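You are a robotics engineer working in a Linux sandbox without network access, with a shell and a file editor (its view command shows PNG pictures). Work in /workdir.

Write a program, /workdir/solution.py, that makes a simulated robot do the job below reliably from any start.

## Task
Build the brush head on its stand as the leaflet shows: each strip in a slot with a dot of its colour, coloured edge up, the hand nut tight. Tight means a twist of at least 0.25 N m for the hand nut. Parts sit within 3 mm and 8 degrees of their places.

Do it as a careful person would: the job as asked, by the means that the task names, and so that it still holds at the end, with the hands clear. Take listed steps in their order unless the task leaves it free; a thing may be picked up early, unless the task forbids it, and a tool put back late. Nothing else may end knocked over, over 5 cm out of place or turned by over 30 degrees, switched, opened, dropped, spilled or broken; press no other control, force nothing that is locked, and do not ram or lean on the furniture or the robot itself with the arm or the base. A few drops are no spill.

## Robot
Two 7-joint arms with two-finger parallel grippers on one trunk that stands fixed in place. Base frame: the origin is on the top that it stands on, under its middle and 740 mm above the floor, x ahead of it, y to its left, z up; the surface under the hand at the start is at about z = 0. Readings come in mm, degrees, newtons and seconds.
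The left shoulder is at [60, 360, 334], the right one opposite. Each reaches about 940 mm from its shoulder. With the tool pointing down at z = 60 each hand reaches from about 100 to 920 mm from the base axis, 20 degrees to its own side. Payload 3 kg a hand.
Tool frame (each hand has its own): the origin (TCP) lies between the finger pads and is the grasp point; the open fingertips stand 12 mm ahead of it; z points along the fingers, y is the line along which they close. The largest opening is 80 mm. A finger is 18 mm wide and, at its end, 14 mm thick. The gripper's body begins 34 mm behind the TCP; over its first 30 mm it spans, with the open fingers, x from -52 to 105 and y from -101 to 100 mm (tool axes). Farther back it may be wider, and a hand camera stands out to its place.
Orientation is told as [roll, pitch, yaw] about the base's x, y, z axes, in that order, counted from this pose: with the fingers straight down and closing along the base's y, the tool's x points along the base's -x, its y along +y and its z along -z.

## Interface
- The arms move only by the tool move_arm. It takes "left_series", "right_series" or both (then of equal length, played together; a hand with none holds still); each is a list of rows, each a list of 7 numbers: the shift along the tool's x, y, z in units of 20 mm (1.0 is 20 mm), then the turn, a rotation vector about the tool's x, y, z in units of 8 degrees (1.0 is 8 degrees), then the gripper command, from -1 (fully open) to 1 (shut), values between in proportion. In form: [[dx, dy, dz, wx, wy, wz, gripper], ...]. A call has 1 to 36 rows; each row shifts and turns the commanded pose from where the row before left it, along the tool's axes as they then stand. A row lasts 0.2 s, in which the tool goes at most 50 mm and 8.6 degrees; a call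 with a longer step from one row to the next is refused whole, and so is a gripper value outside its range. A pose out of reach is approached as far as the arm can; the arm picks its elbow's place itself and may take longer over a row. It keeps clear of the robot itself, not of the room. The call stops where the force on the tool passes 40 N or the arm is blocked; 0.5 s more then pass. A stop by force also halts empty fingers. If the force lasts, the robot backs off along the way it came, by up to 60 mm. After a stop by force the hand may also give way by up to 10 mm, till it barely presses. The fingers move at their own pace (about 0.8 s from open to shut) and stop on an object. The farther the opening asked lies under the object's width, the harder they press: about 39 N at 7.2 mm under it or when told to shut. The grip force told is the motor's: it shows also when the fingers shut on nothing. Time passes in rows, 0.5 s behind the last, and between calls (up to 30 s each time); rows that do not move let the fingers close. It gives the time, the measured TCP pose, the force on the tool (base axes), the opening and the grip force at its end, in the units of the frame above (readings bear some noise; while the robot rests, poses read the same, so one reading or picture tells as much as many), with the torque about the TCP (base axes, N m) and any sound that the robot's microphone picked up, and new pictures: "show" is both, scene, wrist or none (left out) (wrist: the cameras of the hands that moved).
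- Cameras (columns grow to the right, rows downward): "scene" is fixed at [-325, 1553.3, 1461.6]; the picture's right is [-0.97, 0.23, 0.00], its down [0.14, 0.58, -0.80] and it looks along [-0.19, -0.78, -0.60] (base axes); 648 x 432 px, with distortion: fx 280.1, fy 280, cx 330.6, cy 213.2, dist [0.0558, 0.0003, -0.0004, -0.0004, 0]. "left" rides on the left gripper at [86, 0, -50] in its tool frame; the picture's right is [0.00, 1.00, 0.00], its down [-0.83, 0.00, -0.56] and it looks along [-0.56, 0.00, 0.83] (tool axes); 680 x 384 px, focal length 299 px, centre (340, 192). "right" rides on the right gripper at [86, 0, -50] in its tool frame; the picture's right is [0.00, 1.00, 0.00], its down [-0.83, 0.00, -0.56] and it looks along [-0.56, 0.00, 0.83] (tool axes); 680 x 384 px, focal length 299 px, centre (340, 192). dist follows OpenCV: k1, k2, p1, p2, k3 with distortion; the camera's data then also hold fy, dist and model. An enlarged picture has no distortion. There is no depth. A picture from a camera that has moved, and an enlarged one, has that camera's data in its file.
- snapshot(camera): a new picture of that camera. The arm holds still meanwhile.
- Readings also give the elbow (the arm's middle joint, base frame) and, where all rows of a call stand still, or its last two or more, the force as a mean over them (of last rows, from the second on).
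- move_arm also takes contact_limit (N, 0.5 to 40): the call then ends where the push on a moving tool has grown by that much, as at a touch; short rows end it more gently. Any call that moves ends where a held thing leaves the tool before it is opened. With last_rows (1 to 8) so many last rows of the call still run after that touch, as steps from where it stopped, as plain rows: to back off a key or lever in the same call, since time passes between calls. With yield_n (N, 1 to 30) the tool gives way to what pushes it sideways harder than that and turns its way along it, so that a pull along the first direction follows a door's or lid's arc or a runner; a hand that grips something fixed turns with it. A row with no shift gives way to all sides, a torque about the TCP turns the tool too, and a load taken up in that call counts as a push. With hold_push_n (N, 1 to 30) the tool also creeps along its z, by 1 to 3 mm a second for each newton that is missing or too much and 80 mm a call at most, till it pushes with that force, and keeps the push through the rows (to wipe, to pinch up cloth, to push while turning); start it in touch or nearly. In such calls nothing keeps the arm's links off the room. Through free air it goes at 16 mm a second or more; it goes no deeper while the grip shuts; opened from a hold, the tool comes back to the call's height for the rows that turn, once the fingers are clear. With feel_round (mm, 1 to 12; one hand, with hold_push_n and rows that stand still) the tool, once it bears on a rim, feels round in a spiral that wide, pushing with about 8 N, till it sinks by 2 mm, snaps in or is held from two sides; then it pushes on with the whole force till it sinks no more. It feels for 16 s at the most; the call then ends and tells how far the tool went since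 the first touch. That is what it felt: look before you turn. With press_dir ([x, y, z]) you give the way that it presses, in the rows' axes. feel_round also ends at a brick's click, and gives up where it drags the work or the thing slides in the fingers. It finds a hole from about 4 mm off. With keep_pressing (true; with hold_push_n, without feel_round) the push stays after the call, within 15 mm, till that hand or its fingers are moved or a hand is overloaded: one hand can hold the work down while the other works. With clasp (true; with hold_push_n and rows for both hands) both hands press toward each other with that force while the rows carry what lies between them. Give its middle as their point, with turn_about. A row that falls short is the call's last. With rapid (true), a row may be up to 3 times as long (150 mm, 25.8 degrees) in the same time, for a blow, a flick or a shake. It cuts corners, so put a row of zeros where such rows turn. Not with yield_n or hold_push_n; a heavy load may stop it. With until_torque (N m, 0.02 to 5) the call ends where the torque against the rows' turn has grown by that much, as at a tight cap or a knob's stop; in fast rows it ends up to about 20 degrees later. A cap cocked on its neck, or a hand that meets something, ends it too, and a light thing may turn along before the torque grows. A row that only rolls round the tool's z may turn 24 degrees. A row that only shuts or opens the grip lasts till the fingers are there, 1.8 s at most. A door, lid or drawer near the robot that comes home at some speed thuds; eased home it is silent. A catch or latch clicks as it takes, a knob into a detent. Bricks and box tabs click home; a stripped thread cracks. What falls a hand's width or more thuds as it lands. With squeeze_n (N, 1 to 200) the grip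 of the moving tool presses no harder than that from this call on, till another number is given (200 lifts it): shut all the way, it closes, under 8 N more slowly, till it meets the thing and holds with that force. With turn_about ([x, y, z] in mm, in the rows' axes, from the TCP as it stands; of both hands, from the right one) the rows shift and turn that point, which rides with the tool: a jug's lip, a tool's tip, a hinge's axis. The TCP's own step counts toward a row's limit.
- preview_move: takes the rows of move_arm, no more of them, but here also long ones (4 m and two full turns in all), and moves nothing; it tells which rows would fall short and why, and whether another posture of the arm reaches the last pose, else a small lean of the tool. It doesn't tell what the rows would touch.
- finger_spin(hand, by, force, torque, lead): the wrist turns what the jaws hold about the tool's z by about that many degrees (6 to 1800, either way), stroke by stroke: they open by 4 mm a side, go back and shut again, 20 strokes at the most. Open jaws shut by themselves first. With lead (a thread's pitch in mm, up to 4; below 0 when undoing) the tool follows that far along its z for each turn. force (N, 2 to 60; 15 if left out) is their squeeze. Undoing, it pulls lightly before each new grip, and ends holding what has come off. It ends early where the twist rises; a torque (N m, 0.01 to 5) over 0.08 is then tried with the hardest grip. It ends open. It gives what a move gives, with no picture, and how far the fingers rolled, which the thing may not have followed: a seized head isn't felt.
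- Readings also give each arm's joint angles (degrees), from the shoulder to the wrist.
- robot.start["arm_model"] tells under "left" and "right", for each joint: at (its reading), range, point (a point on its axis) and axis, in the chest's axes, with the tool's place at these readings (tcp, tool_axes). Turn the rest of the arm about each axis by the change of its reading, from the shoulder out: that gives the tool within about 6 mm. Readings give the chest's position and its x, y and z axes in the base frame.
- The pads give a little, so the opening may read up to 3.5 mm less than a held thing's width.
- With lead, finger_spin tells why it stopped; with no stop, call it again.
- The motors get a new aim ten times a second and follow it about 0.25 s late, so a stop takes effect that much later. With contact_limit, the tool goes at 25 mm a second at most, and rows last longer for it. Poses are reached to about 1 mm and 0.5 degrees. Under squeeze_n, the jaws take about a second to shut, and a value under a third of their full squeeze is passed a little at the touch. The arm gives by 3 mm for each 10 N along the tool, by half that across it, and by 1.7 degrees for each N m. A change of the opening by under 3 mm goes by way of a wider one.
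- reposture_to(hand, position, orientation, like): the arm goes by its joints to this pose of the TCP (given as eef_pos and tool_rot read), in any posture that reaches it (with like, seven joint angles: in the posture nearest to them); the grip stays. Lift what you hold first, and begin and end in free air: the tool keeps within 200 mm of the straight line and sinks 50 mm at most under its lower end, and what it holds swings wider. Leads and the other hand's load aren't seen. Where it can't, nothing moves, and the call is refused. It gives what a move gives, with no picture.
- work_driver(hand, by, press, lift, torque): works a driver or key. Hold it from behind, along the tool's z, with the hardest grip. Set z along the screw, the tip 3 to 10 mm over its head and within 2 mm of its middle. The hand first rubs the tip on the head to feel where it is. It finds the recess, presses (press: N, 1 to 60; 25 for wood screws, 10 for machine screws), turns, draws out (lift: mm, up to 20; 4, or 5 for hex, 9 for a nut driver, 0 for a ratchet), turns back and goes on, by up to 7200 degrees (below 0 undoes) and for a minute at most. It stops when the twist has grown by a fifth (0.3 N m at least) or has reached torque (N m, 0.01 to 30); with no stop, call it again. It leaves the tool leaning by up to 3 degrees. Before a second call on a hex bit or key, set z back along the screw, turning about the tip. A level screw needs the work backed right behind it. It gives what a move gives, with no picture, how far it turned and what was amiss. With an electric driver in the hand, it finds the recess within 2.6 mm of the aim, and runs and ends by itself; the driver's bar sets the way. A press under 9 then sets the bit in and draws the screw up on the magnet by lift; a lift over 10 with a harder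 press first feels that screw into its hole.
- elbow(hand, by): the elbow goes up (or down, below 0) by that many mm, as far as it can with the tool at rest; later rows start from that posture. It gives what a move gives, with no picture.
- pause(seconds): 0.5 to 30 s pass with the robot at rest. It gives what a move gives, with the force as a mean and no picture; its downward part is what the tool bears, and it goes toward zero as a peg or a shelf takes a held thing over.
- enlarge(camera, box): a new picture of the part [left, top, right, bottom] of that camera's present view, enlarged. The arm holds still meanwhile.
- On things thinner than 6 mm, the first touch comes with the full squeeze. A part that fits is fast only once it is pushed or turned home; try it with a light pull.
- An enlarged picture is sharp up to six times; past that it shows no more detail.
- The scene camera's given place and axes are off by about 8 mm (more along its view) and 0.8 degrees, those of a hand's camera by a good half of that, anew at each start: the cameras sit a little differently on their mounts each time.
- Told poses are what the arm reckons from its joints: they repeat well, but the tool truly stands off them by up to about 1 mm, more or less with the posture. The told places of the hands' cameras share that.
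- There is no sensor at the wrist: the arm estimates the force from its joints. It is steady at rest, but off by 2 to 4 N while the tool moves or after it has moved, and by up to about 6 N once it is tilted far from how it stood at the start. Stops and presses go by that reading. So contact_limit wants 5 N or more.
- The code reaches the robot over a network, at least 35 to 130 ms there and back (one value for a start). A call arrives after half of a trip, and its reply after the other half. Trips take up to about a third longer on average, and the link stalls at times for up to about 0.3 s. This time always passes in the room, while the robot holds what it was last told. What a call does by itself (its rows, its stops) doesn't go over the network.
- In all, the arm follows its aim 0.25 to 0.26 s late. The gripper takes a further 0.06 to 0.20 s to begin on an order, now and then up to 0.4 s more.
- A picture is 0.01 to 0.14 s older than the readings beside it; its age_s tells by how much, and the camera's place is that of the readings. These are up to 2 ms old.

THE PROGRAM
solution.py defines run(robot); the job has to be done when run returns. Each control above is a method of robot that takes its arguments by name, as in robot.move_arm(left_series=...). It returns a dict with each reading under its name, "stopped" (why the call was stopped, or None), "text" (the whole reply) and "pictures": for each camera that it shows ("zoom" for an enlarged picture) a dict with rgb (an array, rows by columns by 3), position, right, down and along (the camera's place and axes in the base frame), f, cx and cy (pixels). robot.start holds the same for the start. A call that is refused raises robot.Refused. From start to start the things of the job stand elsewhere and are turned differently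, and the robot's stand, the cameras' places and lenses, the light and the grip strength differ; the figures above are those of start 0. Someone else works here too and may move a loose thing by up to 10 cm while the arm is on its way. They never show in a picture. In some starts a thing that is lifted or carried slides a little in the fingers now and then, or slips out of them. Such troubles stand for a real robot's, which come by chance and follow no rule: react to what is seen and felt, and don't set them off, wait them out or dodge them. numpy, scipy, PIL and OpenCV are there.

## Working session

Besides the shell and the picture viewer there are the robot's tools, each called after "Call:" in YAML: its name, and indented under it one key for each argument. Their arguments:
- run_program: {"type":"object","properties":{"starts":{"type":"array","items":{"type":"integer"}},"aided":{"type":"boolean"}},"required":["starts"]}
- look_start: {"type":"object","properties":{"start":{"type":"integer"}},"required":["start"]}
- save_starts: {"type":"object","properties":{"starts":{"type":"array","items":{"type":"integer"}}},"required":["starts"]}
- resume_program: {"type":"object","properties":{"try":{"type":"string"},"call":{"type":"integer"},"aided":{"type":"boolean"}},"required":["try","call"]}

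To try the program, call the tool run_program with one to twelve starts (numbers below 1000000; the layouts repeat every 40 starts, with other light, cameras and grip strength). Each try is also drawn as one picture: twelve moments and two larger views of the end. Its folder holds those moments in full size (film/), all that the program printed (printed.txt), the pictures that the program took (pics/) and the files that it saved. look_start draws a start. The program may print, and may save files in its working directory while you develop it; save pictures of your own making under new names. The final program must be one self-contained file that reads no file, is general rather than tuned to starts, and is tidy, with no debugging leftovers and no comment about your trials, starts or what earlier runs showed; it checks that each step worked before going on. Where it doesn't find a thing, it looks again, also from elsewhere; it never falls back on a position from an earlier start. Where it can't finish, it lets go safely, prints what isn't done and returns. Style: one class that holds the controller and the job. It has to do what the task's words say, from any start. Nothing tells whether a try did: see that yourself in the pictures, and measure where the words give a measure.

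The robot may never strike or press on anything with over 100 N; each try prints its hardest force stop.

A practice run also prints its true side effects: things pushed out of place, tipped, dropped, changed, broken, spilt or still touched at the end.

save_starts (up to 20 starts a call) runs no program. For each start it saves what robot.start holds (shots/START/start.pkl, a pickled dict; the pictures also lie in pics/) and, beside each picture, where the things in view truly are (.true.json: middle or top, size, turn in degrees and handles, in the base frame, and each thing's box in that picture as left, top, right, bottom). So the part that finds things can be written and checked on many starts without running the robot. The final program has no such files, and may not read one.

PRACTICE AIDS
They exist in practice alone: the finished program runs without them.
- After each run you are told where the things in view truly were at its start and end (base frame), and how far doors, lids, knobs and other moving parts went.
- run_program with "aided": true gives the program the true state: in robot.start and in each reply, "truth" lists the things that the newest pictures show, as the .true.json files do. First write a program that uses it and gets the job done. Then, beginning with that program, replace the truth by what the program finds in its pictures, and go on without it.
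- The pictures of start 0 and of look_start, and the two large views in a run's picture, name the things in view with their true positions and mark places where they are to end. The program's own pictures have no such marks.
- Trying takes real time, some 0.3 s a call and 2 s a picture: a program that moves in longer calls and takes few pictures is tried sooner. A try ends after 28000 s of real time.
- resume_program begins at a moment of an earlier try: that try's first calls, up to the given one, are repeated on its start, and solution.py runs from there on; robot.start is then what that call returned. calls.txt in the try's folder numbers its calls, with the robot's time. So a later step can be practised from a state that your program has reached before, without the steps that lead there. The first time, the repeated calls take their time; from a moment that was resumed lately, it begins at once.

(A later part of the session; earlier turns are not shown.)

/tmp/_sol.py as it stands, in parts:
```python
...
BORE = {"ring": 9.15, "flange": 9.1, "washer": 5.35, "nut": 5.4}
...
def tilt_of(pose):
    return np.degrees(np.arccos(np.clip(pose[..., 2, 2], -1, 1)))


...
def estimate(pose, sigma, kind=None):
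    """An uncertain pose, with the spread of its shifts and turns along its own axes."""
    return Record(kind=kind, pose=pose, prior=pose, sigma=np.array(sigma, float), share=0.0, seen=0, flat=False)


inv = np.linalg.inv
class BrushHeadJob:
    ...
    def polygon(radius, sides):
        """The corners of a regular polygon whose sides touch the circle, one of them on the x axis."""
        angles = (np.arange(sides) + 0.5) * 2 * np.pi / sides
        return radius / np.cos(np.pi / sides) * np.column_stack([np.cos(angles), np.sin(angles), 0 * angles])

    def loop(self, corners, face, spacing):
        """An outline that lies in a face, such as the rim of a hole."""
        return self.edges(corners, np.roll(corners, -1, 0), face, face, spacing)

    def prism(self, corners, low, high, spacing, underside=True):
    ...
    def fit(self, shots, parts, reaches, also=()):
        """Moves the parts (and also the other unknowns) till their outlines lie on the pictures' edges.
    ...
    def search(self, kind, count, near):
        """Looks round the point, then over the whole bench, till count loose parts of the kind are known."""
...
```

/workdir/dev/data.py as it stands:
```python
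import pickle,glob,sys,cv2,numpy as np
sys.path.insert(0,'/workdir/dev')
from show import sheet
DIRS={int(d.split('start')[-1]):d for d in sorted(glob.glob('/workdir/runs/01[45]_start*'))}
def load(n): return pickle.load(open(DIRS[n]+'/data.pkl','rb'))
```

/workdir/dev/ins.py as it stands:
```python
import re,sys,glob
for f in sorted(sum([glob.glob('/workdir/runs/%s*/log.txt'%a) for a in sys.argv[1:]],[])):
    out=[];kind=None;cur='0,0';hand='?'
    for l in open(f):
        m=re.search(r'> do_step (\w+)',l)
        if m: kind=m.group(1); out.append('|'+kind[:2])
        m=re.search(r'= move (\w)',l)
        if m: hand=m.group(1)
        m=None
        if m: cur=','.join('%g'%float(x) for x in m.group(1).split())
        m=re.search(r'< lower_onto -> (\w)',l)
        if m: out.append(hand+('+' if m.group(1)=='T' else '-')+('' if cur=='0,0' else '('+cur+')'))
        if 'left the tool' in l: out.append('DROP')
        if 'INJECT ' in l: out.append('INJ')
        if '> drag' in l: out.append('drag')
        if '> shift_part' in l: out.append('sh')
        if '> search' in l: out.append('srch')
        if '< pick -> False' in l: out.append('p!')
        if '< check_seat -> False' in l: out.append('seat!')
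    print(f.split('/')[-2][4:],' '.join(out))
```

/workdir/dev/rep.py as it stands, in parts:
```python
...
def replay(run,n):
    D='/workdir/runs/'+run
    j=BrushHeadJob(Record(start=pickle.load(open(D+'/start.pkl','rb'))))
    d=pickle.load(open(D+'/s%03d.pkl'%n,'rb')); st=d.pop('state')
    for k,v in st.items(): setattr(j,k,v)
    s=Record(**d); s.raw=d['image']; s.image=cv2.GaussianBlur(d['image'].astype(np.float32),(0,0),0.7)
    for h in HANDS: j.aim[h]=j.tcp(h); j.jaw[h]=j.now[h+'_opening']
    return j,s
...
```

```bash
cd /workdir && cat src/70_job.py; cat dev/x_nut.py dev/t_63.py dev/rep.py dev/hook.py dev/build.sh
```

```text
    # ------------------------------------------------------------------ the job

    def find_kit(self):
        """Finds the stand and the board roughly; gives the pictures taken."""
        for hand in HANDS:
            self.move(hand, self.drawn_back(self.aim[hand], 350))
        shots, best = [], (0.0, None)
        for hand, x, y in (("right", 290, -30), ("left", 290, 380), ("right", 330, -400), ("left", 330, 700), ("left", 420, 150)):
            if len(shots) >= 2 and best[0] > 0.5:
                break
            for shot in self.wide_look([hand], (x, y, 0), 480):
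                shots.append(shot)
                best = max(best, self.spot_kit(shot), key=lambda entry: entry[0])
        if best[0] < 0.2:
            raise RuntimeError("found no stand")
        self.stand = estimate(best[1], (20, 20, 0.2, 0.05, 0.05, 6), "stand")
        self.board = best[1] @ shift(-25, 0, -BOARD_TOP)
        self.leaflet = self.spot_leaflet(shots)
        return shots

    def calibrate(self, shots):
        """Looks at the kit from all sides, which gives its pose and how the cameras sit; tells whether all fits."""
        for hand, side in zip(HANDS, (1, -1)):
            for x, y, distance, slant, yaw in ((-70, 190, 400, 0, 0), (-20, 70, 290, 25, 0), (-20, 70, 290, 0, 75),
                                               (-20, 70, 290, 0, -75), (-20, 70, 290, 15, 170), (-90, 0, 380, 0, 0)):
                shots += self.wide_look([hand], apply(self.stand.pose, np.array([[x, side * y, 0]]))[0], distance, slant, -side * yaw)
        for lens in self.lens.values():
            lens.pose = lens.prior
        cameras = list(self.lens.values()) + [shot.wobble for shot in shots]
        for _ in range(2):
            matches = [self.coarse_match(shot, self.stand) for shot in shots]
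            for _ in range(3):
                self.adjust(matches, [self.stand] + list(self.lens.values()))
        self.fit(shots, [self.stand], (6, 4, 2), cameras)
        self.board = self.stand.pose @ shift(-25, 0, -BOARD_TOP)
        strips = [estimate(self.rack_pose(colour, i), (3, 2, 0.3, 0.7, 0.3, 1), colour) for colour in COLOURS for i in range(4)]
        self.loose = list(strips)
        self.fit(shots, [self.stand] + strips, (2, 1, 0.7), cameras)
        self.board = shift(*self.stand.pose[:2, 3]) @ turn(Z, yaw_of(self.stand.pose)) @ shift(-25)
        self.loose = [strip for strip in strips if strip.share > 0.45]
        return self.stand.share > 0.6

    def survey(self):
        """Finds the kit and all its parts."""
        shots = self.find_kit()
        if not self.calibrate(shots):
            shots = self.find_kit()
            if not self.calibrate(shots):
                raise RuntimeError("could not measure the stand")
        self.leaflet = self.spot_leaflet(shots)
        self.builders = [hand for hand in HANDS if self.plan_mount(hand, "ring", DOWN)]
        if not self.builders:
            raise RuntimeError("no arm reaches the stand")
        self.examine("washer", self.post().pose[:3, 3] + (POST_TOP + 2) * Z)
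        for kind in ("hub", "flange", "nut", "ring", "washer"):
            self.look_for(kind, shots, STEPS.count(kind), [])
        for kind in NAMES:
            if len(self.loose_parts(kind)) < STEPS.count(kind):
                self.search(kind, STEPS.count(kind), self.stand.pose[:3, 3])

    def finished_head(self):
        """The parts of the head as they will stand when it is built."""
        built, self.built = self.built, []
        for kind in STEPS:
            self.built.append(estimate(self.seats(kind)[0], np.ones(6), kind))
        built, self.built = self.built, built
        return built

    def stays_in_reach(self, part):
        """Whether the part could still be fetched with the whole head in the way."""
        built, self.built = self.built, self.finished_head()
        ways = self.plan_fetch(part)
        self.built = built
        return bool(ways)

    def clear_the_way(self):
        """Moves the parts for the last steps that the growing head would shut in."""
        for kind in STEPS[-4:]:
            for _ in range(3):
                parts = self.loose_parts(kind)
                if len(parts) < STEPS.count(kind) or any(self.stays_in_reach(part) for part in parts):
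                    break
                self.shift_part(parts[0])

    def look_at_stand(self, hand):
        """Measures the stand and the hub on it from where the hand is; looks round for it if it has moved."""
        before = self.stand.pose
        tip = before[:3, 3] + TIP * Z
        shots = [self.close_shot(hand, tip - 95 * Z, 75), self.close_shot(hand, tip - 18 * Z, 26)]
        self.stand.prior = self.stand.pose = shift(*before[:2, 3], BOARD_TOP) @ turn(Z, yaw_of(before))
        self.stand.sigma = np.array([3, 3, 0.6, 0.1, 0.1, 3])
        self.fit(shots, [self.stand], (4, 3, 2, 1.2, 0.8, 0.5))
        if self.stand.share < 0.45:
            shot = self.wide_shot(hand)
            poses = [before @ turn(Z, yaw) for yaw in range(-42, 43, 4)]
            self.stand.prior = self.stand.pose = self.rank_poses(shot, "stand", poses, 110)[0][1]
            self.stand.prior[:3, 3] = self.cast(shot, self.project(shot, self.stand.pose[:3, 3]), before[2, 3])[0]
            self.stand.sigma[:2] = 10
            self.fit([shot], [self.stand], (10, 6, 3, 1.5))
            if self.stand.share < 0.45:
                self.stand.pose = before
                return False
        for part in self.built:
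            part.pose = self.stand.pose @ inv(before) @ part.pose
        return np.linalg.norm(self.stand.pose[:3, 3] - before[:3, 3]) < 8

    def look_at_hub(self, hand):
        """Measures the hub, which has some play on the spindle; tells whether it is where it was."""
        hub = next(part for part in self.built if part.kind == "hub")
        fresh = estimate(hub.pose, (2, 2, 0.3, 0.3, 0.3, 4), "hub")
        fresh.prior = shift(*hub.pose[:2, 3], self.stand.pose[2, 3] + HUB_MIDDLE) @ turn(Z, yaw_of(hub.pose))
        shot = self.close_shot(hand, hub.pose[:3, 3] + ROUND["hub"][1] / 2 * Z, 36)
        self.built = [fresh if part is hub else part for part in self.built]
        self.fit([shot], [fresh], (2, 1.2, 0.7, 0.4))
        if fresh.share > 0.65:
            return True
        fresh.pose = hub.pose
        return False

    def lower_onto(self, seat):
        """Lowers the held part toward its seat by feel; tells whether it went on far enough to be let go."""
        part, hand = self.held, self.held.hand
        kind, base, half = part.kind, self.stand.pose[2, 3], self.drop_of(part.kind, seat)
        _, over, last = self.mount_path(kind, seat, part.in_hand)
        bottom = (last @ part.in_hand)[2, 3] - half

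        def with_bottom_at(height):
            return shift(z=max(height - bottom, 0)) @ last

        if kind in COLOURS:
            entry = seat[2, 3] + half + 1
            inside, enough = entry - 9, entry - 25
        else:
            entry, inside = base + TIP, base + SHOULDER - 6
            enough = {"nut": entry - 3.5, "washer": entry - 8}.get(kind, max(base + SHOULDER - 10, bottom + 3))
        if (self.move(hand, over, 25) and self.move(hand, with_bottom_at(entry + 12), 14)
                and self.home_in(hand, with_bottom_at(entry + 6), 3) and self.home_in(hand, with_bottom_at(entry + 3), 3)
                and self.home_in(hand, with_bottom_at(inside), 1.8, contact_limit=7) and inside > bottom):
            self.move(hand, last, 3.5, contact_limit=12)
        if not self.holds() or (self.tcp(hand) @ part.in_hand)[2, 3] - half < enough:
            return True
        self.move(hand, over, 12)
        return False

    def find_on_stand(self, hand, kind, seat):
        """The part on its seat or stuck somewhere over it, or None if the picture shows neither."""
        shot = self.close_shot(hand, seat[:3, 3] + self.drop_of(kind, seat) * Z, 55)
        spins = {"nut": range(0, 45, 5), "hub": (-4, 0, 4)}.get(kind, [0])
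        pose = self.rank_poses(shot, kind, [seat @ turn(Z, spin) for spin in spins], 0)[0][1]
        part = estimate(pose, (1, 1, 0.5, 1.2, 1.2, 4), kind)
        self.fit([shot], [part], (2, 1.2, 0.7))
        if part.share < 0.8:
            reach = 50 if kind in COLOURS else self.stand.pose[2, 3] + TIP + self.drop_of(kind, seat) - seat[2, 3]
            spins = {"nut": spins, "hub": range(-40, 41, 8)}.get(kind, [0])
            poses = [seat @ shift(z=lift) @ turn(Z, spin) for lift in np.arange(3, reach, 2.0) for spin in spins]
            raised = estimate(self.rank_poses(shot, kind, poses, 1)[0][1], (1, 1, 2, 5, 5, 4), kind)
            self.fit([shot], [raised], (2, 1.2, 0.7))
            part = raised if raised.share > part.share + 0.08 else part
        return part if part.share > 0.55 and part.seen >= 20 else None

    def check_seat(self, hand, kind, seat, fast):
        """Looks whether a part has come down to its seat, and notes it as built or, if not or not fast, as loose."""
        part = self.find_on_stand(hand, kind, seat)
        for yaw in (60, -60):
            if part is None or part.pose[2, 3] > seat[2, 3] + 2:
                viewer = self.go_look([hand], seat[:3, 3], 230, 15, yaw)
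                part = self.find_on_stand(viewer, kind, seat) if viewer else part
        if part is None:
            return False
        if part.pose[2, 3] > seat[2, 3] + 2 or not fast:
            self.loose.append(part)
            return False
        part.pose = part.pose if kind == "hub" else seat
        if kind == "hub":
            part.pose[2, 3] = seat[2, 3]
        self.built.append(part)
        return True

    def go_to_stand(self):
        """Carries the held part to a view of the stand; gives the way on from there, or None."""
        part = self.held
        for _ in range(4):
            ways = self.plan_mount(part.hand, part.kind, part.in_hand) if self.holds() and self.look_in_hand() else []
            if not ways:
                return None
            if self.enter(ways[0]):
                return ways[0]
        return None

    def mount_held(self, kind):
        """Puts the part in the hand on the stand, if it is of this kind; tells whether it sits there."""
        part, hand = self.held, self.held.hand
        way = None
        for nudge in NUDGES:
            way = way or self.go_to_stand()
            if way is None or part.kind != kind:
                break
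            self.move(hand, way.path[0], 25)
            self.settle(hand)
            planned = part.in_hand
            if not (self.holds() and ((kind in COLOURS and self.look_at_hub(hand)) or self.look_at_stand(hand))
                    and self.look_in_hand() and part.kind == kind and part.in_hand[:3, 2] @ planned[:3, 2] > 0.995):
                way = None
                continue
            seat = self.seats(kind)[way.index]
            if self.lower_onto(seat @ shift(*nudge) @ shift(LEAD_IN * (kind in COLOURS))):
                return self.leave_on_stand(part, way, seat)
        if self.holds():
            self.set_down()
        return False

    def leave_on_stand(self, part, way, seat):
        """Lets go of a part that is on its way down, a nut after tightening it, and checks that it is seated."""
        hand = part.hand
        fast = part.kind != "nut" or (self.held is not None and self.spin(hand, 1, FIRM) > TIGHT)
        if self.held is not None:
            self.let_go()
        self.move(hand, shift(z=way.path[1][2, 3] - self.aim[hand][2, 3]) @ self.aim[hand], 15)
        self.move(hand, way.path[0], 25)
        self.settle(hand)
        return self.check_seat(hand, part.kind, seat, fast)

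    def choose(self, kind):
        """The loose part of this kind to use next, with the ways to fetch it."""
        parts = self.loose_parts(kind)
        if kind in COLOURS:
            parts.sort(key=lambda part: (part.pose[2, 2] < 0.9, part.pose[0, 3]))
        elif len(parts) > 1:
            parts.sort(key=self.stays_in_reach)
        return parts[0], self.plan_fetch(parts[0])

    def do_step(self, kind):
        """Mounts one part; finds parts again that have moved or fallen."""
        self.last_seen = None
        for _ in range(24):
            needed = STEPS[len(self.built):].count(kind)
            if len(self.loose_parts(kind)) < needed and self.last_seen is not None:
                self.search(kind, needed, self.last_seen)
                self.last_seen = None
            if not self.loose_parts(kind) and not self.search(kind, 1, self.stand.pose[:3, 3]):
                raise RuntimeError(f"found no {NAMES[kind]}")
            part, ways = self.choose(kind)
            if not ways:
                self.shift_part(part)
            elif self.pick(part, ways[0]) and self.mount_held(kind):
                return
        raise RuntimeError(f"could not mount the {NAMES[kind]}")

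    def withdraw(self):
        """Puts down what is still held and takes both hands out of the way."""
        if self.holds():
            self.set_down()
        for hand in HANDS:
            self.park(hand)

    def run(self):
        try:
            self.survey()
            self.clear_the_way()
            for kind in STEPS:
                self.do_step(kind)
        except (RuntimeError, self.robot.Refused) as trouble:
            print(f"Stopped: {trouble}. Not done:", ", ".join(NAMES[kind] for kind in STEPS[len(self.built):]))
        try:
            self.withdraw()
        except (RuntimeError, self.robot.Refused) as trouble:
            print(f"The hands are not clear: {trouble}")
        if len(self.built) == len(STEPS):
            print("The brush head is built and its nut is tight.")


def run(robot):
    BrushHeadJob(robot).run()
_run0 = DevJob.run
def _run(s):
    _run0(s)
    nut = s.built[-1]
    if nut.kind != 'nut': return
    def yaw():
        hand = s.go_look(s.builders, nut.pose[:3, 3], 200, 0, 0); s.wide_shot(hand)
        return [t for t in s.last_truth if t['name'] == 'hand nut']
    print('before', yaw())
    s.built.pop(); s.loose.append(nut)
    s.look_again(s.go_look(s.builders, nut.pose[:3, 3], 150, 0, 0), nut)
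    grips = s.grips(nut, s.stances(nut), [0]); ways = [w for h in s.builders for w in s.plan_pick(h, nut, grips)]
    way = sorted(ways, key=lambda w: w.cost)[0]; hand = way.hand
    s.set_jaws(hand, way.opening); s.enter(way); s.move(hand, way.path[1]); s.look_again(hand, nut)
    grip = s.corrected_grip(nut, way, nut.pose); grip = nut.pose @ inv(way.in_hand)
    s.close_in(hand, nut, grip); s.set_jaws(hand, 0)
    for k in range(14):
        s.move(hand, s.aim[hand] @ turn(Z, -1.5))
        r = s.robot.snapshot(camera=hand)
        print(k, s.now[hand + '_ft_torque'], s.now[hand + '_tool_rot'], [(t['centre'], t.get('turn'), t.get('yaw')) for t in s.last_truth if t['name'] in ('hand nut', 'dressing stand')])
    s.set_jaws(hand, 60); s.move(hand, shift(z=100) @ s.aim[hand])
DevJob.run = _run
from rep import *
import re
ims=[]
for run in ('024_start11','024_start37','024_start46','024_start79'):
    L=open('/workdir/runs/%s/log.txt'%run).read(); L=L[L.index('> do_step nut'):]
    n=int(re.search(r'> look_in_hand\n.*fit \[(\d+)\]',L)[1])
    j,s=replay(run,n); p=j.held; pr=Record(kind=p.kind,pose=s.tool@p.in_hand)
    j.held=None; ims.append(overlay(j,s,[pr],1,1.2))
sheet(ims,2,'/workdir/pics/m1.png',1)
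from lib import *
def replay(run,n):
    D='/workdir/runs/'+run
    j=BrushHeadJob(Record(start=pickle.load(open(D+'/start.pkl','rb'))))
    d=pickle.load(open(D+'/s%03d.pkl'%n,'rb')); st=d.pop('state')
    for k,v in st.items(): setattr(j,k,v)
    s=Record(**d); s.raw=d['image']; s.image=cv2.GaussianBlur(d['image'].astype(np.float32),(0,0),0.7)
    for h in HANDS: j.aim[h]=j.tcp(h); j.jaw[h]=j.now[h+'_opening']
    return j,s
def fits(run,n):
    return [Record(kind=k,pose=p,share=sh) for ns,k,p,sh in pickle.load(open('/workdir/runs/'+run+'/fits.pkl','rb')) if n in ns]
def view(items,out='/workdir/pics/m1.png',cols=2,k=1,scale=1.0,gain=1.2):
    ims=[]
    for it in items:
        run,n=it[:2]; j,s=replay(run,n); F=fits(run,n); mode=it[2] if len(it)>2 else 'b'
        F=[] if mode=='n' or not F else [max(F,key=lambda f:f.share)] if mode=='b' else F[-1:]
        if F: j.loose=[p for p in j.loose if p.kind!=F[0].kind or np.linalg.norm(p.pose[:3,3]-F[0].pose[:3,3])>10]; j.built=[p for p in j.built if p.kind!=F[0].kind or np.linalg.norm(p.pose[:3,3]-F[0].pose[:3,3])>10]
        if F and j.held is not None and j.held.kind==F[0].kind: j.held=None
        im=overlay(j,s,F,k,gain); cv2.putText(im,'%s %d'%(run[4:],n),(5,20),0,0.6,(0,255,255),2); ims.append(im)
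    sheet(ims,cols,out,scale)
if __name__=='__main__':
    items=[];run=None
    for a in sys.argv[1:]:
        if '_' in a: run=a
        elif a[-1] in 'nl': items.append((run,int(a[:-1]),a[-1]))
        else: items.append((run,int(a)))
    view(items,cols=2 if len(items)<=6 else 3,scale=1 if len(items)<=6 else 0.7)
import time as _time, traceback as _tb, pickle as _pk, builtins as _bi
np.set_printoptions(precision=1, suppress=True, linewidth=200)
_K = {'end flange': 'flange', 'hand nut': 'nut', 'slotted hub': 'hub', 'spacer ring': 'ring', 'thick washer': 'washer',
      'red brush strip': 'red', 'blue brush strip': 'blue', 'dressing stand': 'stand'}
def _vec(p): return np.array([*p[:3, 3], *Rotation.from_matrix(p[:3, :3]).as_rotvec(degrees=True)])
def _fmt(v):
    if isinstance(v, Record):
        if hasattr(v, 'kind'): return '<%s %s t%.0f y%.0f s%.2f/%d>' % (v.kind, v.pose[:3, 3], tilt_of(v.pose), yaw_of(v.pose), v.share, v.seen)
        if hasattr(v, 'path'): return '<way %s c%.0f %s lean%.0f yaw%.0f>' % (v.hand, v.cost, v.path[-1][:3, 3], 180 - tilt_of(v.path[-1]), yaw_of(v.path[-1] @ DOWN))
        if hasattr(v, 'image'): return '<shot %s>' % getattr(v, 'n', '')
        return '<rec>'
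    if isinstance(v, np.ndarray): return str(v[:3, 3]) if v.shape == (4, 4) else str(v) if v.size < 8 else '<arr>'
    if isinstance(v, (list, tuple)): return '[%d: %s]' % (len(v), _fmt(v[0])) if len(v) > 3 else '(' + ','.join(map(_fmt, v)) + ')'
    if isinstance(v, float): return '%.2f' % v
    return str(v)
class DevJob(BrushHeadJob):
    def __init__(s, robot):
        s.log = open('log.txt', 'w'); s.depth = 0; s.truth = {}; s.nshot = 0; s.ncall = 0; s.last_truth = []
        class P:
            Refused = robot.Refused; start = robot.start
            def __getattr__(_, n):
                def f(**k):
                    s.ncall += 1
                    try: o = getattr(robot, n)(**k)
                    except robot.Refused as e: s.say('REFUSED', n, str(e)[:200]); raise
                    if o.get('truth'): s.last_truth = o['truth']
                    if n == 'preview_move':
                        if 'fall short' in o['text']: s.say('preview', o['text'][:200].replace('\n', ' '))
                    else:
                        snd = [l for l in o['text'].split('\n') if 'sound' in l or 'heard' in l]
                        if o.get('stopped') or snd:
                            h = k.get('hand') or ('left' if 'left_series' in k else 'right')
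                            s.say('  !', n, o.get('stopped'), snd, o[h + '_eef_pos'], o[h + '_force'], o[h + '_opening'])
                    return o
                return f
        super().__init__(P())
    def say(s, *a): _bi.print('%6.1f %4d' % (s.now['t'], s.ncall), ' ' * s.depth, *a, file=s.log, flush=True)
    def shot(s, hand, picture):
        r = super().shot(hand, picture); s.nshot += 1; r.n = s.nshot; r.truth = s.last_truth
        d = dict(vars(r)); d['image'] = np.asarray(picture['rgb'], np.uint8)
        d['state'] = dict(lens=s.lens, stand=s.stand, board=s.board, leaflet=s.leaflet, loose=s.loose, built=s.built, held=s.held, wood=s.wood,
                          parked=s.parked, builders=s.builders, now={k: v for k, v in s.now.items() if k not in ('pictures', 'arm_model', 'truth')})
        _pk.dump(d, open('s%03d.pkl' % r.n, 'wb'))
        return r
    def fit(s, shots, parts, reaches, also=()):
        super().fit(shots, parts, reaches, also)
        if len(shots) <= 2 and len(parts) == 1:
            p = parts[0]; near = [t for t in shots[0].truth if _K.get(t['name']) == p.kind]
            c = p.pose[:3, 3] + (73 * Z if p.kind == 'stand' else 0)
            t = min(near, key=lambda t: np.linalg.norm(c - t['centre'])) if near else None
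            s.say('fit', [x.n for x in shots], _fmt(p), 'd', _vec(inv(p.prior) @ p.pose), '' if t is None else 'err %s t%s' % (c - t['centre'], t.get('tilt')))
            s.fits.append(([x.n for x in shots], p.kind, p.pose.copy(), p.share))
    fits = []
def _traced(name):
    inner = getattr(DevJob, name)
    def f(s, *a, **k):
        t0 = _time.process_time(); quiet = name in _QUIET
        if not quiet: s.say('>', name, *map(_fmt, a))
        s.depth += 1
        try: r = inner(s, *a, **k)
        finally: s.depth -= 1
        extra = ''
        if name == 'look_in_hand' and s.held is not None: extra = _vec(DOWN @ s.held.in_hand)
        if name in ('holds', 'set_jaws'): extra = (s.now['left_opening'], s.now['right_opening'])
        if name == 'move': extra = (s.now[a[0] + '_eef_pos'], s.now[a[0] + '_force'])
        if name in ('holds', 'in_reach') and r or name == 'move' and r and not k: return r
        s.say('=' if quiet else '<', name, *(map(_fmt, a) if quiet else ()), '->', _fmt(r), extra, '(%.1fs)' % (_time.process_time() - t0))
        return r
    setattr(DevJob, name, f)
_QUIET = 'plan_drag choose_set_down plan_fetch plan_shift plan_mount plan_set_down go_look go_see spot_kit spot_leaflet holds move enter stays_in_reach is_seen swing'.split()
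for _n in _QUIET + ('find_kit calibrate survey clear_the_way do_step examine search pick look_again look_in_hand mount_held lower_onto '
                    'close_in lift drag leave_on_stand check_seat find_on_stand set_down shift_part look_at_stand look_at_hub spin withdraw').split() + globals().get('_MORE', []):
    if hasattr(DevJob, _n): _traced(_n)
def run(robot):
    job = DevJob(robot)
    _pk.dump({k: v for k, v in robot.start.items()}, open('start.pkl', 'wb'))
    try: job.run()
    except Exception: job.say(_tb.format_exc()); print(_tb.format_exc()[-600:])
    _pk.dump(job.fits, open('fits.pkl', 'wb'))
    print('t=%.0f calls=%d shots=%d cpu=%.0f' % (job.now['t'], job.ncall, job.nshot, _time.process_time()))
#!/bin/bash
# usage: dev/build.sh [dev [extra.py]]
cd /workdir
python3 - "$@" <<'PY'
import glob,sys
src='\n\n'.join(open(f).read().rstrip('\n') for f in sorted(glob.glob('src/*.py')))+'\n'
if len(sys.argv)>1:
    src+='\n\n'+open('dev/hook.py').read()
    for f in sys.argv[2:]: src+='\n\n'+open(f).read()
open('solution.py','w').write(src)
compile(src,'solution.py','exec')
PY
```

```bash
cd /workdir/dev && ls ../runs | sed 's/_start.*//' | sort | uniq -c | tr '\n' ' '; cat lib.py; du -sh ../runs; df -h /workdir | tail -1
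cat > t_nut.py <<'E'
from rep import *
import re,glob,os
items=[]
for D in sorted(glob.glob('/workdir/runs/02[2-4]_*')):
    run=os.path.basename(D)
    try: L=open(D+'/log.txt').read(); L=L[L.index('> do_step nut'):]
    except Exception: continue
    m=re.search(r'> look_in_hand\n.*fit \[(\d+)\]',L)
    if m: items.append((run,int(m[1])))
print(len(items))
def outline(j,d,r2=12,rad=20):
    radius, top = rad - 0.1, 7.9
    rows = [j.loop(j.polygon(BORE['nut'], 24) + top * face, face, 3) for face in (Z, -Z)]
    rows += [j.prism(j.polygon(radius * np.cos(np.pi / 8), 8), top - d, top, 3), j.loop(j.polygon(r2, 24) - top * Z, -Z, 3)]
    return np.vstack(rows)
ds=(9,9.5,10,10.3,10.6,11,11.4,11.8,12.2)
R=[]
for run,n in items:
    j,s=replay(run,n); p=j.held
    if p is None or p.kind!='nut': continue
    row=[]
    for d in ds:
        j.outlines['nut']=outline(j,d)
        f=estimate(s.tool@p.in_hand,(2,2,2,4,4,4),'nut'); j.fit([s],[f],(2.5,1.5,0.8,0.5))
        row.append((f.share,180-tilt_of(inv(s.tool)@f.pose)))
    R.append(row); print(run,n,f.seen,' '.join('%.2f/%.1f'%r for r in row))
print(np.round(np.median(R,0),2).T.tolist())
E
OMP_NUM_THREADS=1 python3 t_nut.py
```

```text
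      1 002       1 004       1 005       1 006       1 007       1 008       1 009       1 010       1 011       1 012       1 013       3 014      12 015       4 016       1 017       6 018       1 019      12 020       2 021      12 022      12 023      12 024 import glob,sys,pickle,time
sys.path.insert(0,'/workdir/dev')
from data import *
_src='\n'.join(open(f).read() for f in sorted(glob.glob('/workdir/src/*.py')))
open('/tmp/_sol.py','w').write(_src)
exec(compile(_src,'/tmp/_sol.py','exec'))
np.set_printoptions(precision=2,suppress=True,linewidth=170)
KIND={'end flange':'flange','hand nut':'nut','slotted hub':'hub','spacer ring':'ring','thick washer':'washer','red brush strip':'red','blue brush strip':'blue','dressing stand':'stand'}
def job(d):
    j=BrushHeadJob(Record(start=d['start']))
    shots=[];last=None
    for s in d['shots']:
        r=Record(**s); r.raw=s['image']; r.image=cv2.GaussianBlur(s['image'].astype(np.float32),(0,0),0.7)
        r.wobble=last.wobble if last is not None and np.allclose(last.told,r.told,atol=0.02) else estimate(np.eye(4),WOBBLE)
        shots.append(r); last=r
    return j,shots
def true(d,kind): return [t for t in d['truth'] if KIND.get(t['name'])==kind]
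def overlay(j,shot,parts,k=2,gain=1.0,all=False):
    im=cv2.resize(np.clip(shot.image*gain,0,255).astype(np.uint8),None,fx=k,fy=k,interpolation=cv2.INTER_CUBIC)
    for p in parts:
        rows=j.facing(shot,p.kind,p.pose) if all else j.visible(shot,p)
        if not len(rows): continue
        px,n,sc=j.trace(shot,p.pose,rows); px=(px+0.5)*k-0.5; t=n[:,::-1]*[1,-1]*max(1,0.4*sc*k)
        for a,b in zip(px-t,px+t): cv2.line(im,tuple(np.round(a*16).astype(int)),tuple(np.round(b*16).astype(int)),(0,255,0),1,cv2.LINE_AA,4)
    return im
def vec(p): return np.array([*p[:3,3],*Rotation.from_matrix(p[:3,:3]).as_rotvec(degrees=True)])
11G	../runs
/dev/vda        252G   12G   70G  15% /
25
022_start15 187 92 0.71/0.6 0.71/0.6 0.82/0.5 0.88/0.5 0.86/0.6 0.84/0.5 0.75/0.6 0.73/0.6 0.74/0.5
022_start39 202 95 0.66/0.2 0.71/0.1 0.83/0.1 0.80/0.6 0.82/0.1 0.81/0.0 0.79/0.0 0.72/0.1 0.79/0.2
022_start6 179 95 0.74/1.3 0.74/1.3 0.74/1.4 0.83/1.4 0.89/1.3 0.90/1.2 0.87/1.2 0.74/1.3 0.74/1.3
022_start7 193 92 0.65/0.3 0.66/0.3 0.78/0.5 0.81/0.4 0.81/0.3 0.79/0.1 0.67/0.2 0.68/0.3 0.68/0.2
023_start17 106 86 0.72/0.6 0.70/1.5 0.80/0.9 0.87/0.8 0.88/0.6 0.86/0.7 0.81/0.6 0.75/0.6 0.74/0.6
023_start19 111 95 0.74/0.3 0.73/0.5 0.88/0.4 0.90/0.2 0.89/0.5 0.87/0.5 0.73/0.6 0.74/0.6 0.74/0.6
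023_start20 106 88 0.75/0.5 0.76/0.5 0.87/0.5 0.91/0.5 0.93/0.7 0.90/0.7 0.77/0.8 0.76/0.9 0.74/0.8
023_start21 110 88 0.80/0.2 0.79/0.1 0.86/0.1 0.95/0.2 0.94/0.2 0.93/0.8 0.84/0.7 0.76/0.4 0.75/0.3
023_start25 114 95 0.73/1.0 0.73/1.0 0.74/0.9 0.85/1.0 0.89/0.9 0.89/0.9 0.81/0.9 0.75/1.0 0.74/1.0
023_start29 119 93 0.73/0.5 0.72/0.3 0.80/0.2 0.87/0.4 0.86/0.8 0.84/0.4 0.80/0.4 0.76/0.5 0.76/0.4
023_start31 116 95 0.73/0.4 0.73/0.5 0.78/0.5 0.90/0.4 0.88/0.4 0.87/0.2 0.80/0.3 0.74/0.3 0.74/0.3
023_start33 121 93 0.80/0.2 0.80/0.2 0.90/0.2 0.95/0.2 0.93/0.2 0.87/0.4 0.75/0.5 0.81/0.3 0.82/0.3
023_start34 106 95 0.75/0.6 0.75/0.6 0.83/0.6 0.91/0.6 0.90/0.6 0.90/0.6 0.85/0.5 0.76/0.6 0.76/0.6
024_start11 128 93 0.72/0.3 0.72/0.3 0.72/0.3 0.78/0.2 0.85/0.2 0.86/0.3 0.81/0.5 0.74/0.3 0.77/0.3
024_start19 111 94 0.73/0.2 0.75/1.0 0.88/0.3 0.90/0.2 0.87/0.2 0.87/0.7 0.75/0.7 0.75/0.5 0.75/0.1
024_start24 111 81 0.71/0.6 0.72/0.6 0.76/0.5 0.81/0.6 0.87/0.6 0.88/0.5 0.84/0.7 0.73/0.5 0.74/0.5
024_start29 119 94 0.72/0.5 0.71/0.6 0.81/0.5 0.83/0.2 0.87/0.5 0.85/0.5 0.79/0.5 0.74/0.5 0.74/0.5
024_start30 111 95 0.74/0.3 0.74/0.3 0.74/0.3 0.88/0.2 0.89/0.3 0.88/0.2 0.79/0.2 0.75/0.3 0.75/0.3
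024_start33 113 93 0.81/0.5 0.81/0.5 0.92/0.5 0.97/0.5 0.95/0.6 0.86/0.5 0.75/0.4 0.82/0.5 0.84/0.5
024_start36 106 93 0.77/1.1 0.76/1.2 0.84/1.2 0.91/1.1 0.92/1.1 0.91/1.0 0.84/1.1 0.79/1.2 0.80/1.2
024_start37 117 95 0.73/0.4 0.73/0.4 0.87/0.4 0.90/0.3 0.88/0.4 0.88/0.3 0.74/0.4 0.74/0.4 0.77/0.4
024_start46 117 95 0.75/1.1 0.75/1.1 0.75/1.2 0.80/1.2 0.90/1.2 0.90/1.1 0.90/0.9 0.75/1.1 0.75/1.1
024_start51 120 93 0.53/2.2 0.69/0.7 0.73/0.7 0.82/0.8 0.85/0.7 0.86/0.8 0.84/0.9 0.76/1.0 0.77/0.9
024_start63 204 46 0.53/0.7 0.60/3.3 0.86/1.5 0.88/0.7 0.85/0.5 0.73/2.2 0.60/3.6 0.58/4.6 0.58/0.7
024_start79 127 95 0.73/1.0 0.74/1.0 0.90/1.0 0.91/1.0 0.90/1.0 0.87/1.0 0.74/1.0 0.74/0.9 0.74/0.9
[[0.73, 0.73, 0.82, 0.88, 0.88, 0.87, 0.79, 0.75, 0.75], [0.53, 0.55, 0.5, 0.51, 0.57, 0.55, 0.62, 0.55, 0.51]]
```

```bash
cd /workdir/dev && cat ed.py lg.sh fails.sh; python3 ins.py 024; grep -n "do_step" ../runs/024_start63/log.txt | grep '>' 
```

```text
def sub(f,a,b):
    f='/workdir/src/'+[n for n in __import__('os').listdir('/workdir/src') if n.startswith(str(f))][0]
    s=open(f).read(); assert s.count(a)==1,(f,s.count(a),a); open(f,'w').write(s.replace(a,b))
#!/bin/bash
# lg.sh run t0 t1 [extra exclude regex]
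awk -v a=${2:-0} -v b=${3:-99999} '$1>=a && $1<=b || $1!~/^[0-9]/' /workdir/runs/$1/log.txt | grep -vE "= swing .*True|= enter .*True|stays_in_reach|= is_seen.*True|= go_look|> look_in_hand|> look_at_|> look_again|> find_on_stand|plan_set_down${FIT:-| fit \[|> examine}${4:+|$4}" | sed -E 's/ +\([0-9.]+s\)$//; s/  +/ /g; s/\[ /[/g; s/\. /  /g; s/  +/ /g' | cut -c1-${W:-190}
#!/bin/bash
# fails.sh RUN : context of failed picks
awk '/> pick/{buf="";on=1} on{buf=buf $0 "\n"} /< pick -> False/{printf "%s\n", buf; on=0} /< pick -> True/{on=0}' /workdir/runs/$1/log.txt | grep -vE "= swing .*True|= enter .*True|= is_seen.*True|> look_again" | sed -E 's/ +\([0-9.]+s\)$//; s/  +/ /g; s/\[ /[/g; s/\. /  /g; s/  +/ /g' | cut -c1-${W:-210}
start11 |ri sh drag sh r+ |fl r+ |hu l+ |re r+ |re r+ |re l+ |re p! srch r+ |bl l+ |bl r+ |bl l+ |bl l+ |fl DROP srch r+ |ri r+ |wa r+ |nu r+
start19 sh |ri r+ |fl l+ |hu r+ |re r+ |re l+ |re r+ |re l+ |bl l+ |bl l+ |bl l+ |bl l+ |fl l+ |ri r+ |wa r+ |nu l+
start24 |ri l+ |fl sh p! p! p! p! l+ |hu r+ |re r+ |re r+ |re l+ |re l+ |bl l+ |bl l+ |bl l+ |bl l+ |fl r+ |ri r+ |wa r+ |nu l+ seat! r+
start29 |ri sh l+ |fl sh l+ |hu l- l+ |re r+ |re r+ |re l+ |re l+ |bl l+ |bl p! l+ |bl r+ |bl l+ |fl r+ |ri r+ |wa r+ |nu r+
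start30 sh |ri r+ |fl l+ |hu r+ |re r+ |re l+ |re r+ |re l+ |bl l+ |bl l+ |bl l+ |bl l+ |fl l+ |ri l+ |wa r+ |nu l+
start33 |ri l+ |fl p! p! p! p! p! p! p! p! p! p! p! p! sh l+ |hu l+ |re r+ |re r+ |re l+ |re l+ |bl l+ |bl l+ |bl l+ |bl l- l+ |fl r+ |ri r+ |wa r+ |nu l+
start36 |ri r+ |fl r+ |hu l+ |re r+ |re r+ |re l+ |re l+ |bl l+ |bl l+ |bl l+ |bl l+ |fl r+ |ri r+ |wa r+ |nu l+
start37 |ri l+ |fl sh drag srch sh l+ |hu r+ |re r+ |re r+ |re l+ |re l+ |bl l+ |bl l+ |bl l+ |bl l+ |fl r+ |ri r+ |wa r+ |nu l+
start46 |ri sh l+ |fl r+ |hu l+ |re r+ |re r+ |re l+ |re l+ |bl l+ |bl l+ |bl l+ |bl l+ |fl r+ |ri l+ |wa r+ |nu DROP srch sh l+
start51 |ri sh drag sh drag sh p! srch r+ |fl r+ |hu l+ |re r+ |re r+ |re l+ |re l+ |bl l+ |bl r+ |bl l+ |bl l+ |fl r+ |ri r+ |wa r+ |nu r+
start63 sh sh |ri r+ |fl sh l+ |hu DROP p! srch l+ |re l+ |re l+ |re l+ |re l+ |bl r+ |bl l+ |bl l+ |bl l+ |fl l+ |ri l- l- l- l- l+ |wa p! srch l+ |nu l- l- l- l- l- l- l- l- l- DROP srch l- l- l- l- l- l- l- l- l- l- l- l- l- l- l- l- l- l- l- DROP srch
start79 |ri l+ |fl sh l+ |hu l+ |re l+ |re l+ |re l+ |re l+ |bl l+ |bl l+ |bl l+ |bl l+ |fl l+ |ri l+ |wa l- l- l+ |nu l+
1107: 266.1  160  > do_step ring
1160: 313.6  193  < do_step -> None  (4.8s)
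1161: 313.6  193  > do_step flange
1368: 395.4  254  < do_step -> None  (10.8s)
1369: 395.4  254  > do_step hub
3823:1204.4  624  < do_step -> None  (499.7s)
3824:1204.4  624  > do_step red
3887:1252.8  658  < do_step -> None  (4.5s)
3888:1252.8  658  > do_step red
3942:1293.0  689  < do_step -> None  (2.0s)
3943:1293.0  689  > do_step red
3992:1329.5  720  < do_step -> None  (1.6s)
3993:1329.5  720  > do_step red
4039:1361.7  751  < do_step -> None  (0.6s)
4040:1361.7  751  > do_step blue
4087:1401.7  783  < do_step -> None  (0.9s)
4088:1401.7  783  > do_step blue
4149:1441.1  815  < do_step -> None  (2.9s)
4150:1441.1  815  > do_step blue
4221:1476.0  846  < do_step -> None  (4.6s)
4222:1476.0  846  > do_step blue
4615:1596.0  910  < do_step -> None  (49.2s)
4616:1596.0  910  > do_step flange
4664:1629.7  942  < do_step -> None  (2.0s)
4665:1629.7  942  > do_step ring
4752:1710.0 1018  < do_step -> None  (2.7s)
4753:1710.0 1018  > do_step washer
4920:1764.7 1068  < do_step -> None  (9.0s)
4921:1764.7 1068  > do_step nut
```

```bash
cd /workdir/dev && FIT='|zzz' ./lg.sh 024_start63 1629 1712 'in_reach|> lower_onto|< lower|= plan_mount' | cut -c1-170 | head -70
```

```text
1629.7 941 > check_seat left flange [365.1 395.3 119.2] True
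1629.7 942 fit [174] <flange [365.7 395.1 120.1] t1 y-89 s1.00/59> d [0.1 0.6 0.9 1.1 0.9 0.5] err [-0.3 0.1 0.1] t0
1629.7 942 < find_on_stand -> <flange [365.7 395.1 120.1] t1 y-89 s1.00/59>
1629.7 942 < check_seat -> True
1629.7 942 < leave_on_stand -> True
1629.7 942 < mount_held -> True
1629.7 942 < do_step -> None
1629.7 942 > do_step ring
1629.7 942 = plan_fetch <ring [279.3 555.9 20.2] t0 y-63 s0.98/155> -> [6: <way left c12 [279.3 555.9 27.8] lean12 yaw12>]
1629.7 942 > pick <ring [279.3 555.9 20.2] t0 y-63 s0.98/155> <way left c12 [279.3 555.9 27.8] lean12 yaw12>
1636.3 948 fit [175] <ring [278.9 556.7 20.2] t0 y-61 s0.96/86> d [-0.9 -0.1 -0 0.1 -0 1.6] err [-0.1 0.7 0.2] t0
1636.3 948 fit [175] <ring [278.9 556.7 20.2] t0 y-62 s0.96/86> d [0.3 0.6 0.4 0.1 -0 1.4] err [-0.1 0.7 0.2] t0
1636.3 948 fit [175] <ring [278.9 556.6 20.1] t0 y-60 s0.93/87> d [0 -0.1 0.1 0 -0 1.6] err [-0.1 0.6 0.1] t0
1636.3 948 fit [175] <ring [278.9 556.7 20.2] t0 y-61 s0.96/87> d [-0 -0.1 0.2 0 0 0.6] err [-0.1 0.7 0.2] t0
1636.3 948 < look_again -> True
1636.3 948 > close_in left <ring [278.9 556.7 20.2] t0 y-61 s0.98/155> [278.9 556.7 27.8]
1640.0 950 = move left [278.9 556.7 27.8] 4 -> True ([279.5, 556.6, 27.9], [0.4, 1.1, 0.5])
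1640.0 950 < close_in -> True
1640.0 950 > lift left <ring [278.9 556.7 20.2] t0 y-61 s0.98/155>
1643.3 953 = move left [278.9 556.7 63.8] 5 -> True ([279.6, 556.5, 63.9], [-1.7, 1.0, -0.9])
1644.9 955 < lift -> True
1644.9 955 < pick -> True
1644.9 955 > mount_held ring
1644.9 956 fit [176] <ring [277.6 556.4 209.5] t1 y-60 s0.90/37> d [-0.6 -0.8 1.7 1.5 -0.5 0.8] err [-0.4 0.4 1.5] t0
1644.9 956 < look_in_hand -> True [-0.3 0.4 -6.3 8.4 -11.7 -71.8]
1648.6 962 fit [177, 178] <stand [364.9 395.1 11.8] t0 y0 s0.86/108> d [-0.2 -0.2 -0.2 0 0 -0 ] err [-0.1 0.1 -0.2] t0
1648.6 962 < look_at_stand -> True
1648.6 963 fit [179] <ring [413 406.2 222.8] t1 y-59 s0.91/37> d [0.2 -0.1 -0.1 -0.8 -0.9 1.6] err [-1 0.2 1.8] t2
1648.6 963 < look_in_hand -> True [-0.3 0.1 -6.4 7 -12 -70.4]
1653.0 968 ! move_arm stopped in row 15 (left hand): the force on the tool changed by as much as was asked; the commanded pose now lies on the row's line, as far along as
1656.6 968 = move left [366.6 395.2 145.9] 1.80 -> False ([367.2, 394.8, 152.2], [-1.2, -0.2, 1.9])
1660.3 973 fit [180, 181] <stand [364.7 395.2 11.8] t0 y0 s0.83/109> d [-0.1 0.1 -0.2 0 -0 0 ] err [-0.3 0.2 -0.2] t0
1660.3 973 < look_at_stand -> True
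1660.3 974 fit [182] <ring [413.5 406.5 222.9] t0 y-59 s0.96/37> d [-0.3 0 0.3 0.9 1 -0.9] err [-0.5 -0.5 1.9] t2
1660.3 974 < look_in_hand -> True [-0.4 0.4 -6.1 8.5 -11.7 -71.1]
1665.2 979 ! move_arm stopped in row 16 (left hand): the force on the tool changed by as much as was asked; the commanded pose now lies on the row's line, as far along as
1668.9 979 = move left [367 394.4 145.6] 1.80 -> False ([367.2, 394.5, 152.2], [-0.9, 0.5, 1.5])
1672.5 984 fit [183, 184] <stand [364.6 395.2 11.6] t0 y0 s0.86/109> d [-0.1 0 -0.4 0 0 -0 ] err [-0.4 0.2 -0.4] t0
1672.5 984 < look_at_stand -> True
1672.5 985 fit [185] <ring [412.8 406 223 ] t1 y-59 s0.94/37> d [-0.3 -0.1 -0.3 -0.7 -1.1 -0.2] err [-1.2 -0 2 ] t2
1672.5 985 < look_in_hand -> True [-0.5 0.6 -6.5 7.3 -12.2 -71.5]
1677.0 990 ! move_arm stopped in row 14 (left hand): the force on the tool changed by as much as was asked; the commanded pose now lies on the row's line, as far along as
1680.3 990 = move left [366.4 395.5 145.7] 1.80 -> False ([366.1, 395.8, 152.1], [-1.4, 0.7, 1.9])
1684.0 995 fit [186, 187] <stand [365 395.2 11.6] t0 y0 s0.85/109> d [0.4 0 -0.4 0 -0 0 ] err [-0 0.2 -0.4] t0
1684.0 995 < look_at_stand -> True
1684.0 996 fit [188] <ring [413 407 222.9] t0 y-61 s0.92/37> d [0.1 0.3 -0.1 0.7 0.9 -1.1] err [-1 -0 1.9] t2
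1684.0 996 < look_in_hand -> True [-0.2 0.6 -6.5 8.6 -11.8 -72.4]
1688.4 1001 ! move_arm stopped in row 16 (left hand): the force on the tool changed by as much as was asked; the commanded pose now lies on the row's line, as far along a
1692.1 1001 = move left [367.6 395.3 145.9] 1.80 -> False ([367.4, 395.3, 151.9], [-0.5, 0.4, 0.9])
1695.7 1006 fit [189, 190] <stand [365 395.1 11.9] t0 y0 s0.86/112> d [0 -0.1 -0.1 0 0 -0 ] err [0 0.1 -0.1] t0
1695.7 1006 < look_at_stand -> True
1695.7 1007 fit [191] <ring [413.4 406.1 223 ] t0 y-61 s0.97/33> d [0.3 -0.1 0.4 -0 0.1 -0 ] err [-0.6 0.1 2 ] t2
1695.7 1007 < look_in_hand -> True [-0.2 0.3 -6.2 8.7 -11.6 -72.4]
1704.5 1012 = move left [366 394.7 145.8] 1.80 -> True ([365.6, 394.3, 145.6], [0.0, 0.2, 1.3])
1705.4 1013 = move left [366 394.7 140.1] 3.50 -> True ([365.5, 394.4, 140.0], [-0.4, 0.6, 1.9])
1705.4 1013 > leave_on_stand <ring [278.9 556.7 20.2] t0 y-61 s0.98/155> <way left c6 [366.8 395.3 139.5] lean13 yaw12> [365.1 395 131.9]
1710.0 1017 > check_seat left ring [365.1 395 131.9] True
1710.0 1018 fit [192] <ring [364.3 394.4 132.4] t0 y-60 s0.86/62> d [0.2 -1 0.6 0.3 0 -0.1] err [0.3 0.4 0.4] t0
1710.0 1018 < find_on_stand -> <ring [364.3 394.4 132.4] t0 y-60 s0.86/62>
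1710.0 1018 < check_seat -> True
1710.0 1018 < leave_on_stand -> True
1710.0 1018 < mount_held -> True
1710.0 1018 < do_step -> None
1710.0 1018 > do_step washer
1710.0 1018 = plan_fetch <washer [300.6 639.3 14 ] t0 y-4 s0.95/146> -> [14: <way left c22 [300.6 639.3 26.3] lean6 yaw56>]
1710.0 1018 > pick <washer [300.6 639.3 14 ] t0 y-4 s0.95/146> <way left c22 [300.6 639.3 26.3] lean6 yaw56>
```

```bash
cd /workdir/runs && cat 024_start11/printed.txt | cut -c1-330; tail -5 024_start11/calls.txt | cut -c1-300; grep -n "finger_spin" 024_start*/log.txt | cut -c1-260
```

```text
The brush head is built and its nut is tight.
before [{'name': 'hand nut', 'centre': [365.0, 195.0, 151.0], 'size': [40.0, 38.0, 16.0], 'yaw': -145.0, 'tilt': 0, 'foot_top_z': [143.0, 159.0]}]
0 [-0.01, -0.08, -0.11] [0.1, -0.3, -31.5] [([365.0, 195.0, 151.0], None, -144.0), ([365.0, 195.0, 85.0], None, -90.0)]
1 [0.02, -0.18, -0.12] [0.0, -0.3, -30.2] [([365.0, 195.0, 151.0], None, -142.0), ([365.0, 195.0, 85.0], None, -90.0)]
2 [-0.11, -0.14, -0.24] [0.0, -0.3, -28.5] [([365.0, 195.0, 151.0], None, -141.0), ([365.0, 195.0, 85.0], None, -90.0)]
3 [0.03, -0.11, -0.19] [0.0, -0.3, -27.1] [([365.0, 195.0, 151.0], None, -139.0), ([365.0, 195.0, 85.0], None, -90.0)]
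4 [-0.04, -0.09, -0.2] [0.0, -0.3, -25.7] [([365.0, 195.0, 151.0], None, -138.0), ([365.0, 195.0, 85.0], None, -90.0)]
5 [-0.02, -0.1, -0.16] [0.0, -0.3, -24.1] [([365.0, 195.0, 151.0], None, -136.0), ([365.0, 195.0, 85.0], None, -90.0)]
6 [-0.01, -0.09, -0.13] [0.0, -0.3, -22.3] [([365.0, 195.0, 151.0], None, -134.0), ([365.0, 195.0, 85.0], None, -90.0)]
7 [0.07, -0.06, -0.08] [0.0, -0.3, -20.9] [([365.0, 195.0, 151.0], None, -133.0), ([365.0, 195.0, 85.0], None, -90.0)]
8 [0.02, -0.08, -0.05] [0.0, -0.3, -19.5] [([365.0, 195.0, 151.0], None, -132.0), ([365.0, 195.0, 85.0], None, -90.0)]
9 [0.01, -0.14, -0.05] [0.0, -0.3, -18.0] [([365.0, 195.0, 151.0], None, -130.0), ([365.0, 195.0, 85.0], None, -90.0)]
10 [0.05, 0.0, 0.04] [0.0, -0.3, -16.5] [([365.0, 195.0, 151.0], None, -129.0), ([365.0, 195.0, 85.0], None, -90.0)]
11 [-0.03, -0.05, -0.03] [0.0, -0.3, -14.9] [([365.0, 195.0, 151.0], None, -127.0), ([365.0, 195.0, 85.0], None, -90.0)]
12 [0.03, -0.05, -0.03] [0.0, -0.3, -13.5] [([365.0, 195.0, 151.0], None, -126.0), ([365.0, 195.0, 85.0], None, -90.0)]
13 [-0.01, 0.03, 0.03] [0.0, -0.3, -11.9] [([365.0, 195.0, 151.0], None, -124.0), ([365.0, 195.0, 85.0], None, -90.0)]
t=1101 calls=728 shots=135 cpu=87
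724 1097.8 s snapshot
725 1098.5 s move_arm
726 1098.6 s snapshot
727 1099.5 s move_arm
728 1100.8 s move_arm
024_start11/log.txt:2033:1019.2  675        ! finger_spin the twist at the wrist rose to the torque asked for [] [365.0, 194.9, 157.3] [-0.9, -1.3, 1.9] 60.1
024_start19/log.txt:1653: 890.2  604        ! finger_spin the twist at the wrist rose to the torque asked for [] [364.8, 45.1, 159.9] [-0.4, 0.7, -0.6] 57.6
024_start24/log.txt:1703:1141.0  632        ! finger_spin it has come off its thread and is still held [] [314.3, 44.5, 173.8] [1.3, -0.1, -0.9] 37.8
024_start24/log.txt:1737:1354.7  653        ! finger_spin the twist at the wrist rose to the torque asked for [] [314.6, 44.7, 157.9] [-1.1, -0.6, -0.9] 58.0
024_start29/log.txt:1827: 961.1  653        ! finger_spin the twist at the wrist rose to the torque asked for [] [315.1, 145.1, 158.8] [0.8, -1.1, 0.2] 57.7
024_start30/log.txt:1684: 899.0  602        ! finger_spin the twist at the wrist rose to the torque asked for [] [364.7, 44.8, 156.9] [-1.6, -0.1, -1.8] 57.7
024_start33/log.txt:1893:1029.5  682        ! finger_spin the twist at the wrist rose to the torque asked for [] [364.8, 96.2, 159.5] [2.0, 0.2, -2.4] 57.6
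024_start36/log.txt:1448: 818.4  575        ! finger_spin the twist at the wrist rose to the torque asked for [] [364.7, 95.6, 157.3] [-0.7, 0.7, -1.0] 57.5
024_start37/log.txt:1827: 974.3  636        ! finger_spin the twist at the wrist rose to the torque asked for [] [364.6, 95.6, 157.9] [-1.4, 0.5, 2.5] 60.5
024_start46/log.txt:2212:1047.1  699        ! finger_spin the twist at the wrist rose to the torque asked for [] [364.0, 94.5, 156.6] [1.2, -1.1, -0.5] 60.5
024_start51/log.txt:2034:1035.9  660        ! finger_spin the twist at the wrist rose to the torque asked for [] [364.1, 195.2, 157.4] [0.2, 0.2, 0.7] 60.1
024_start79/log.txt:2146:1041.6  667        ! finger_spin the twist at the wrist rose to the torque asked for [] [365.1, 495.2, 157.8] [1.7, 2.6, -0.1] 59.3
```

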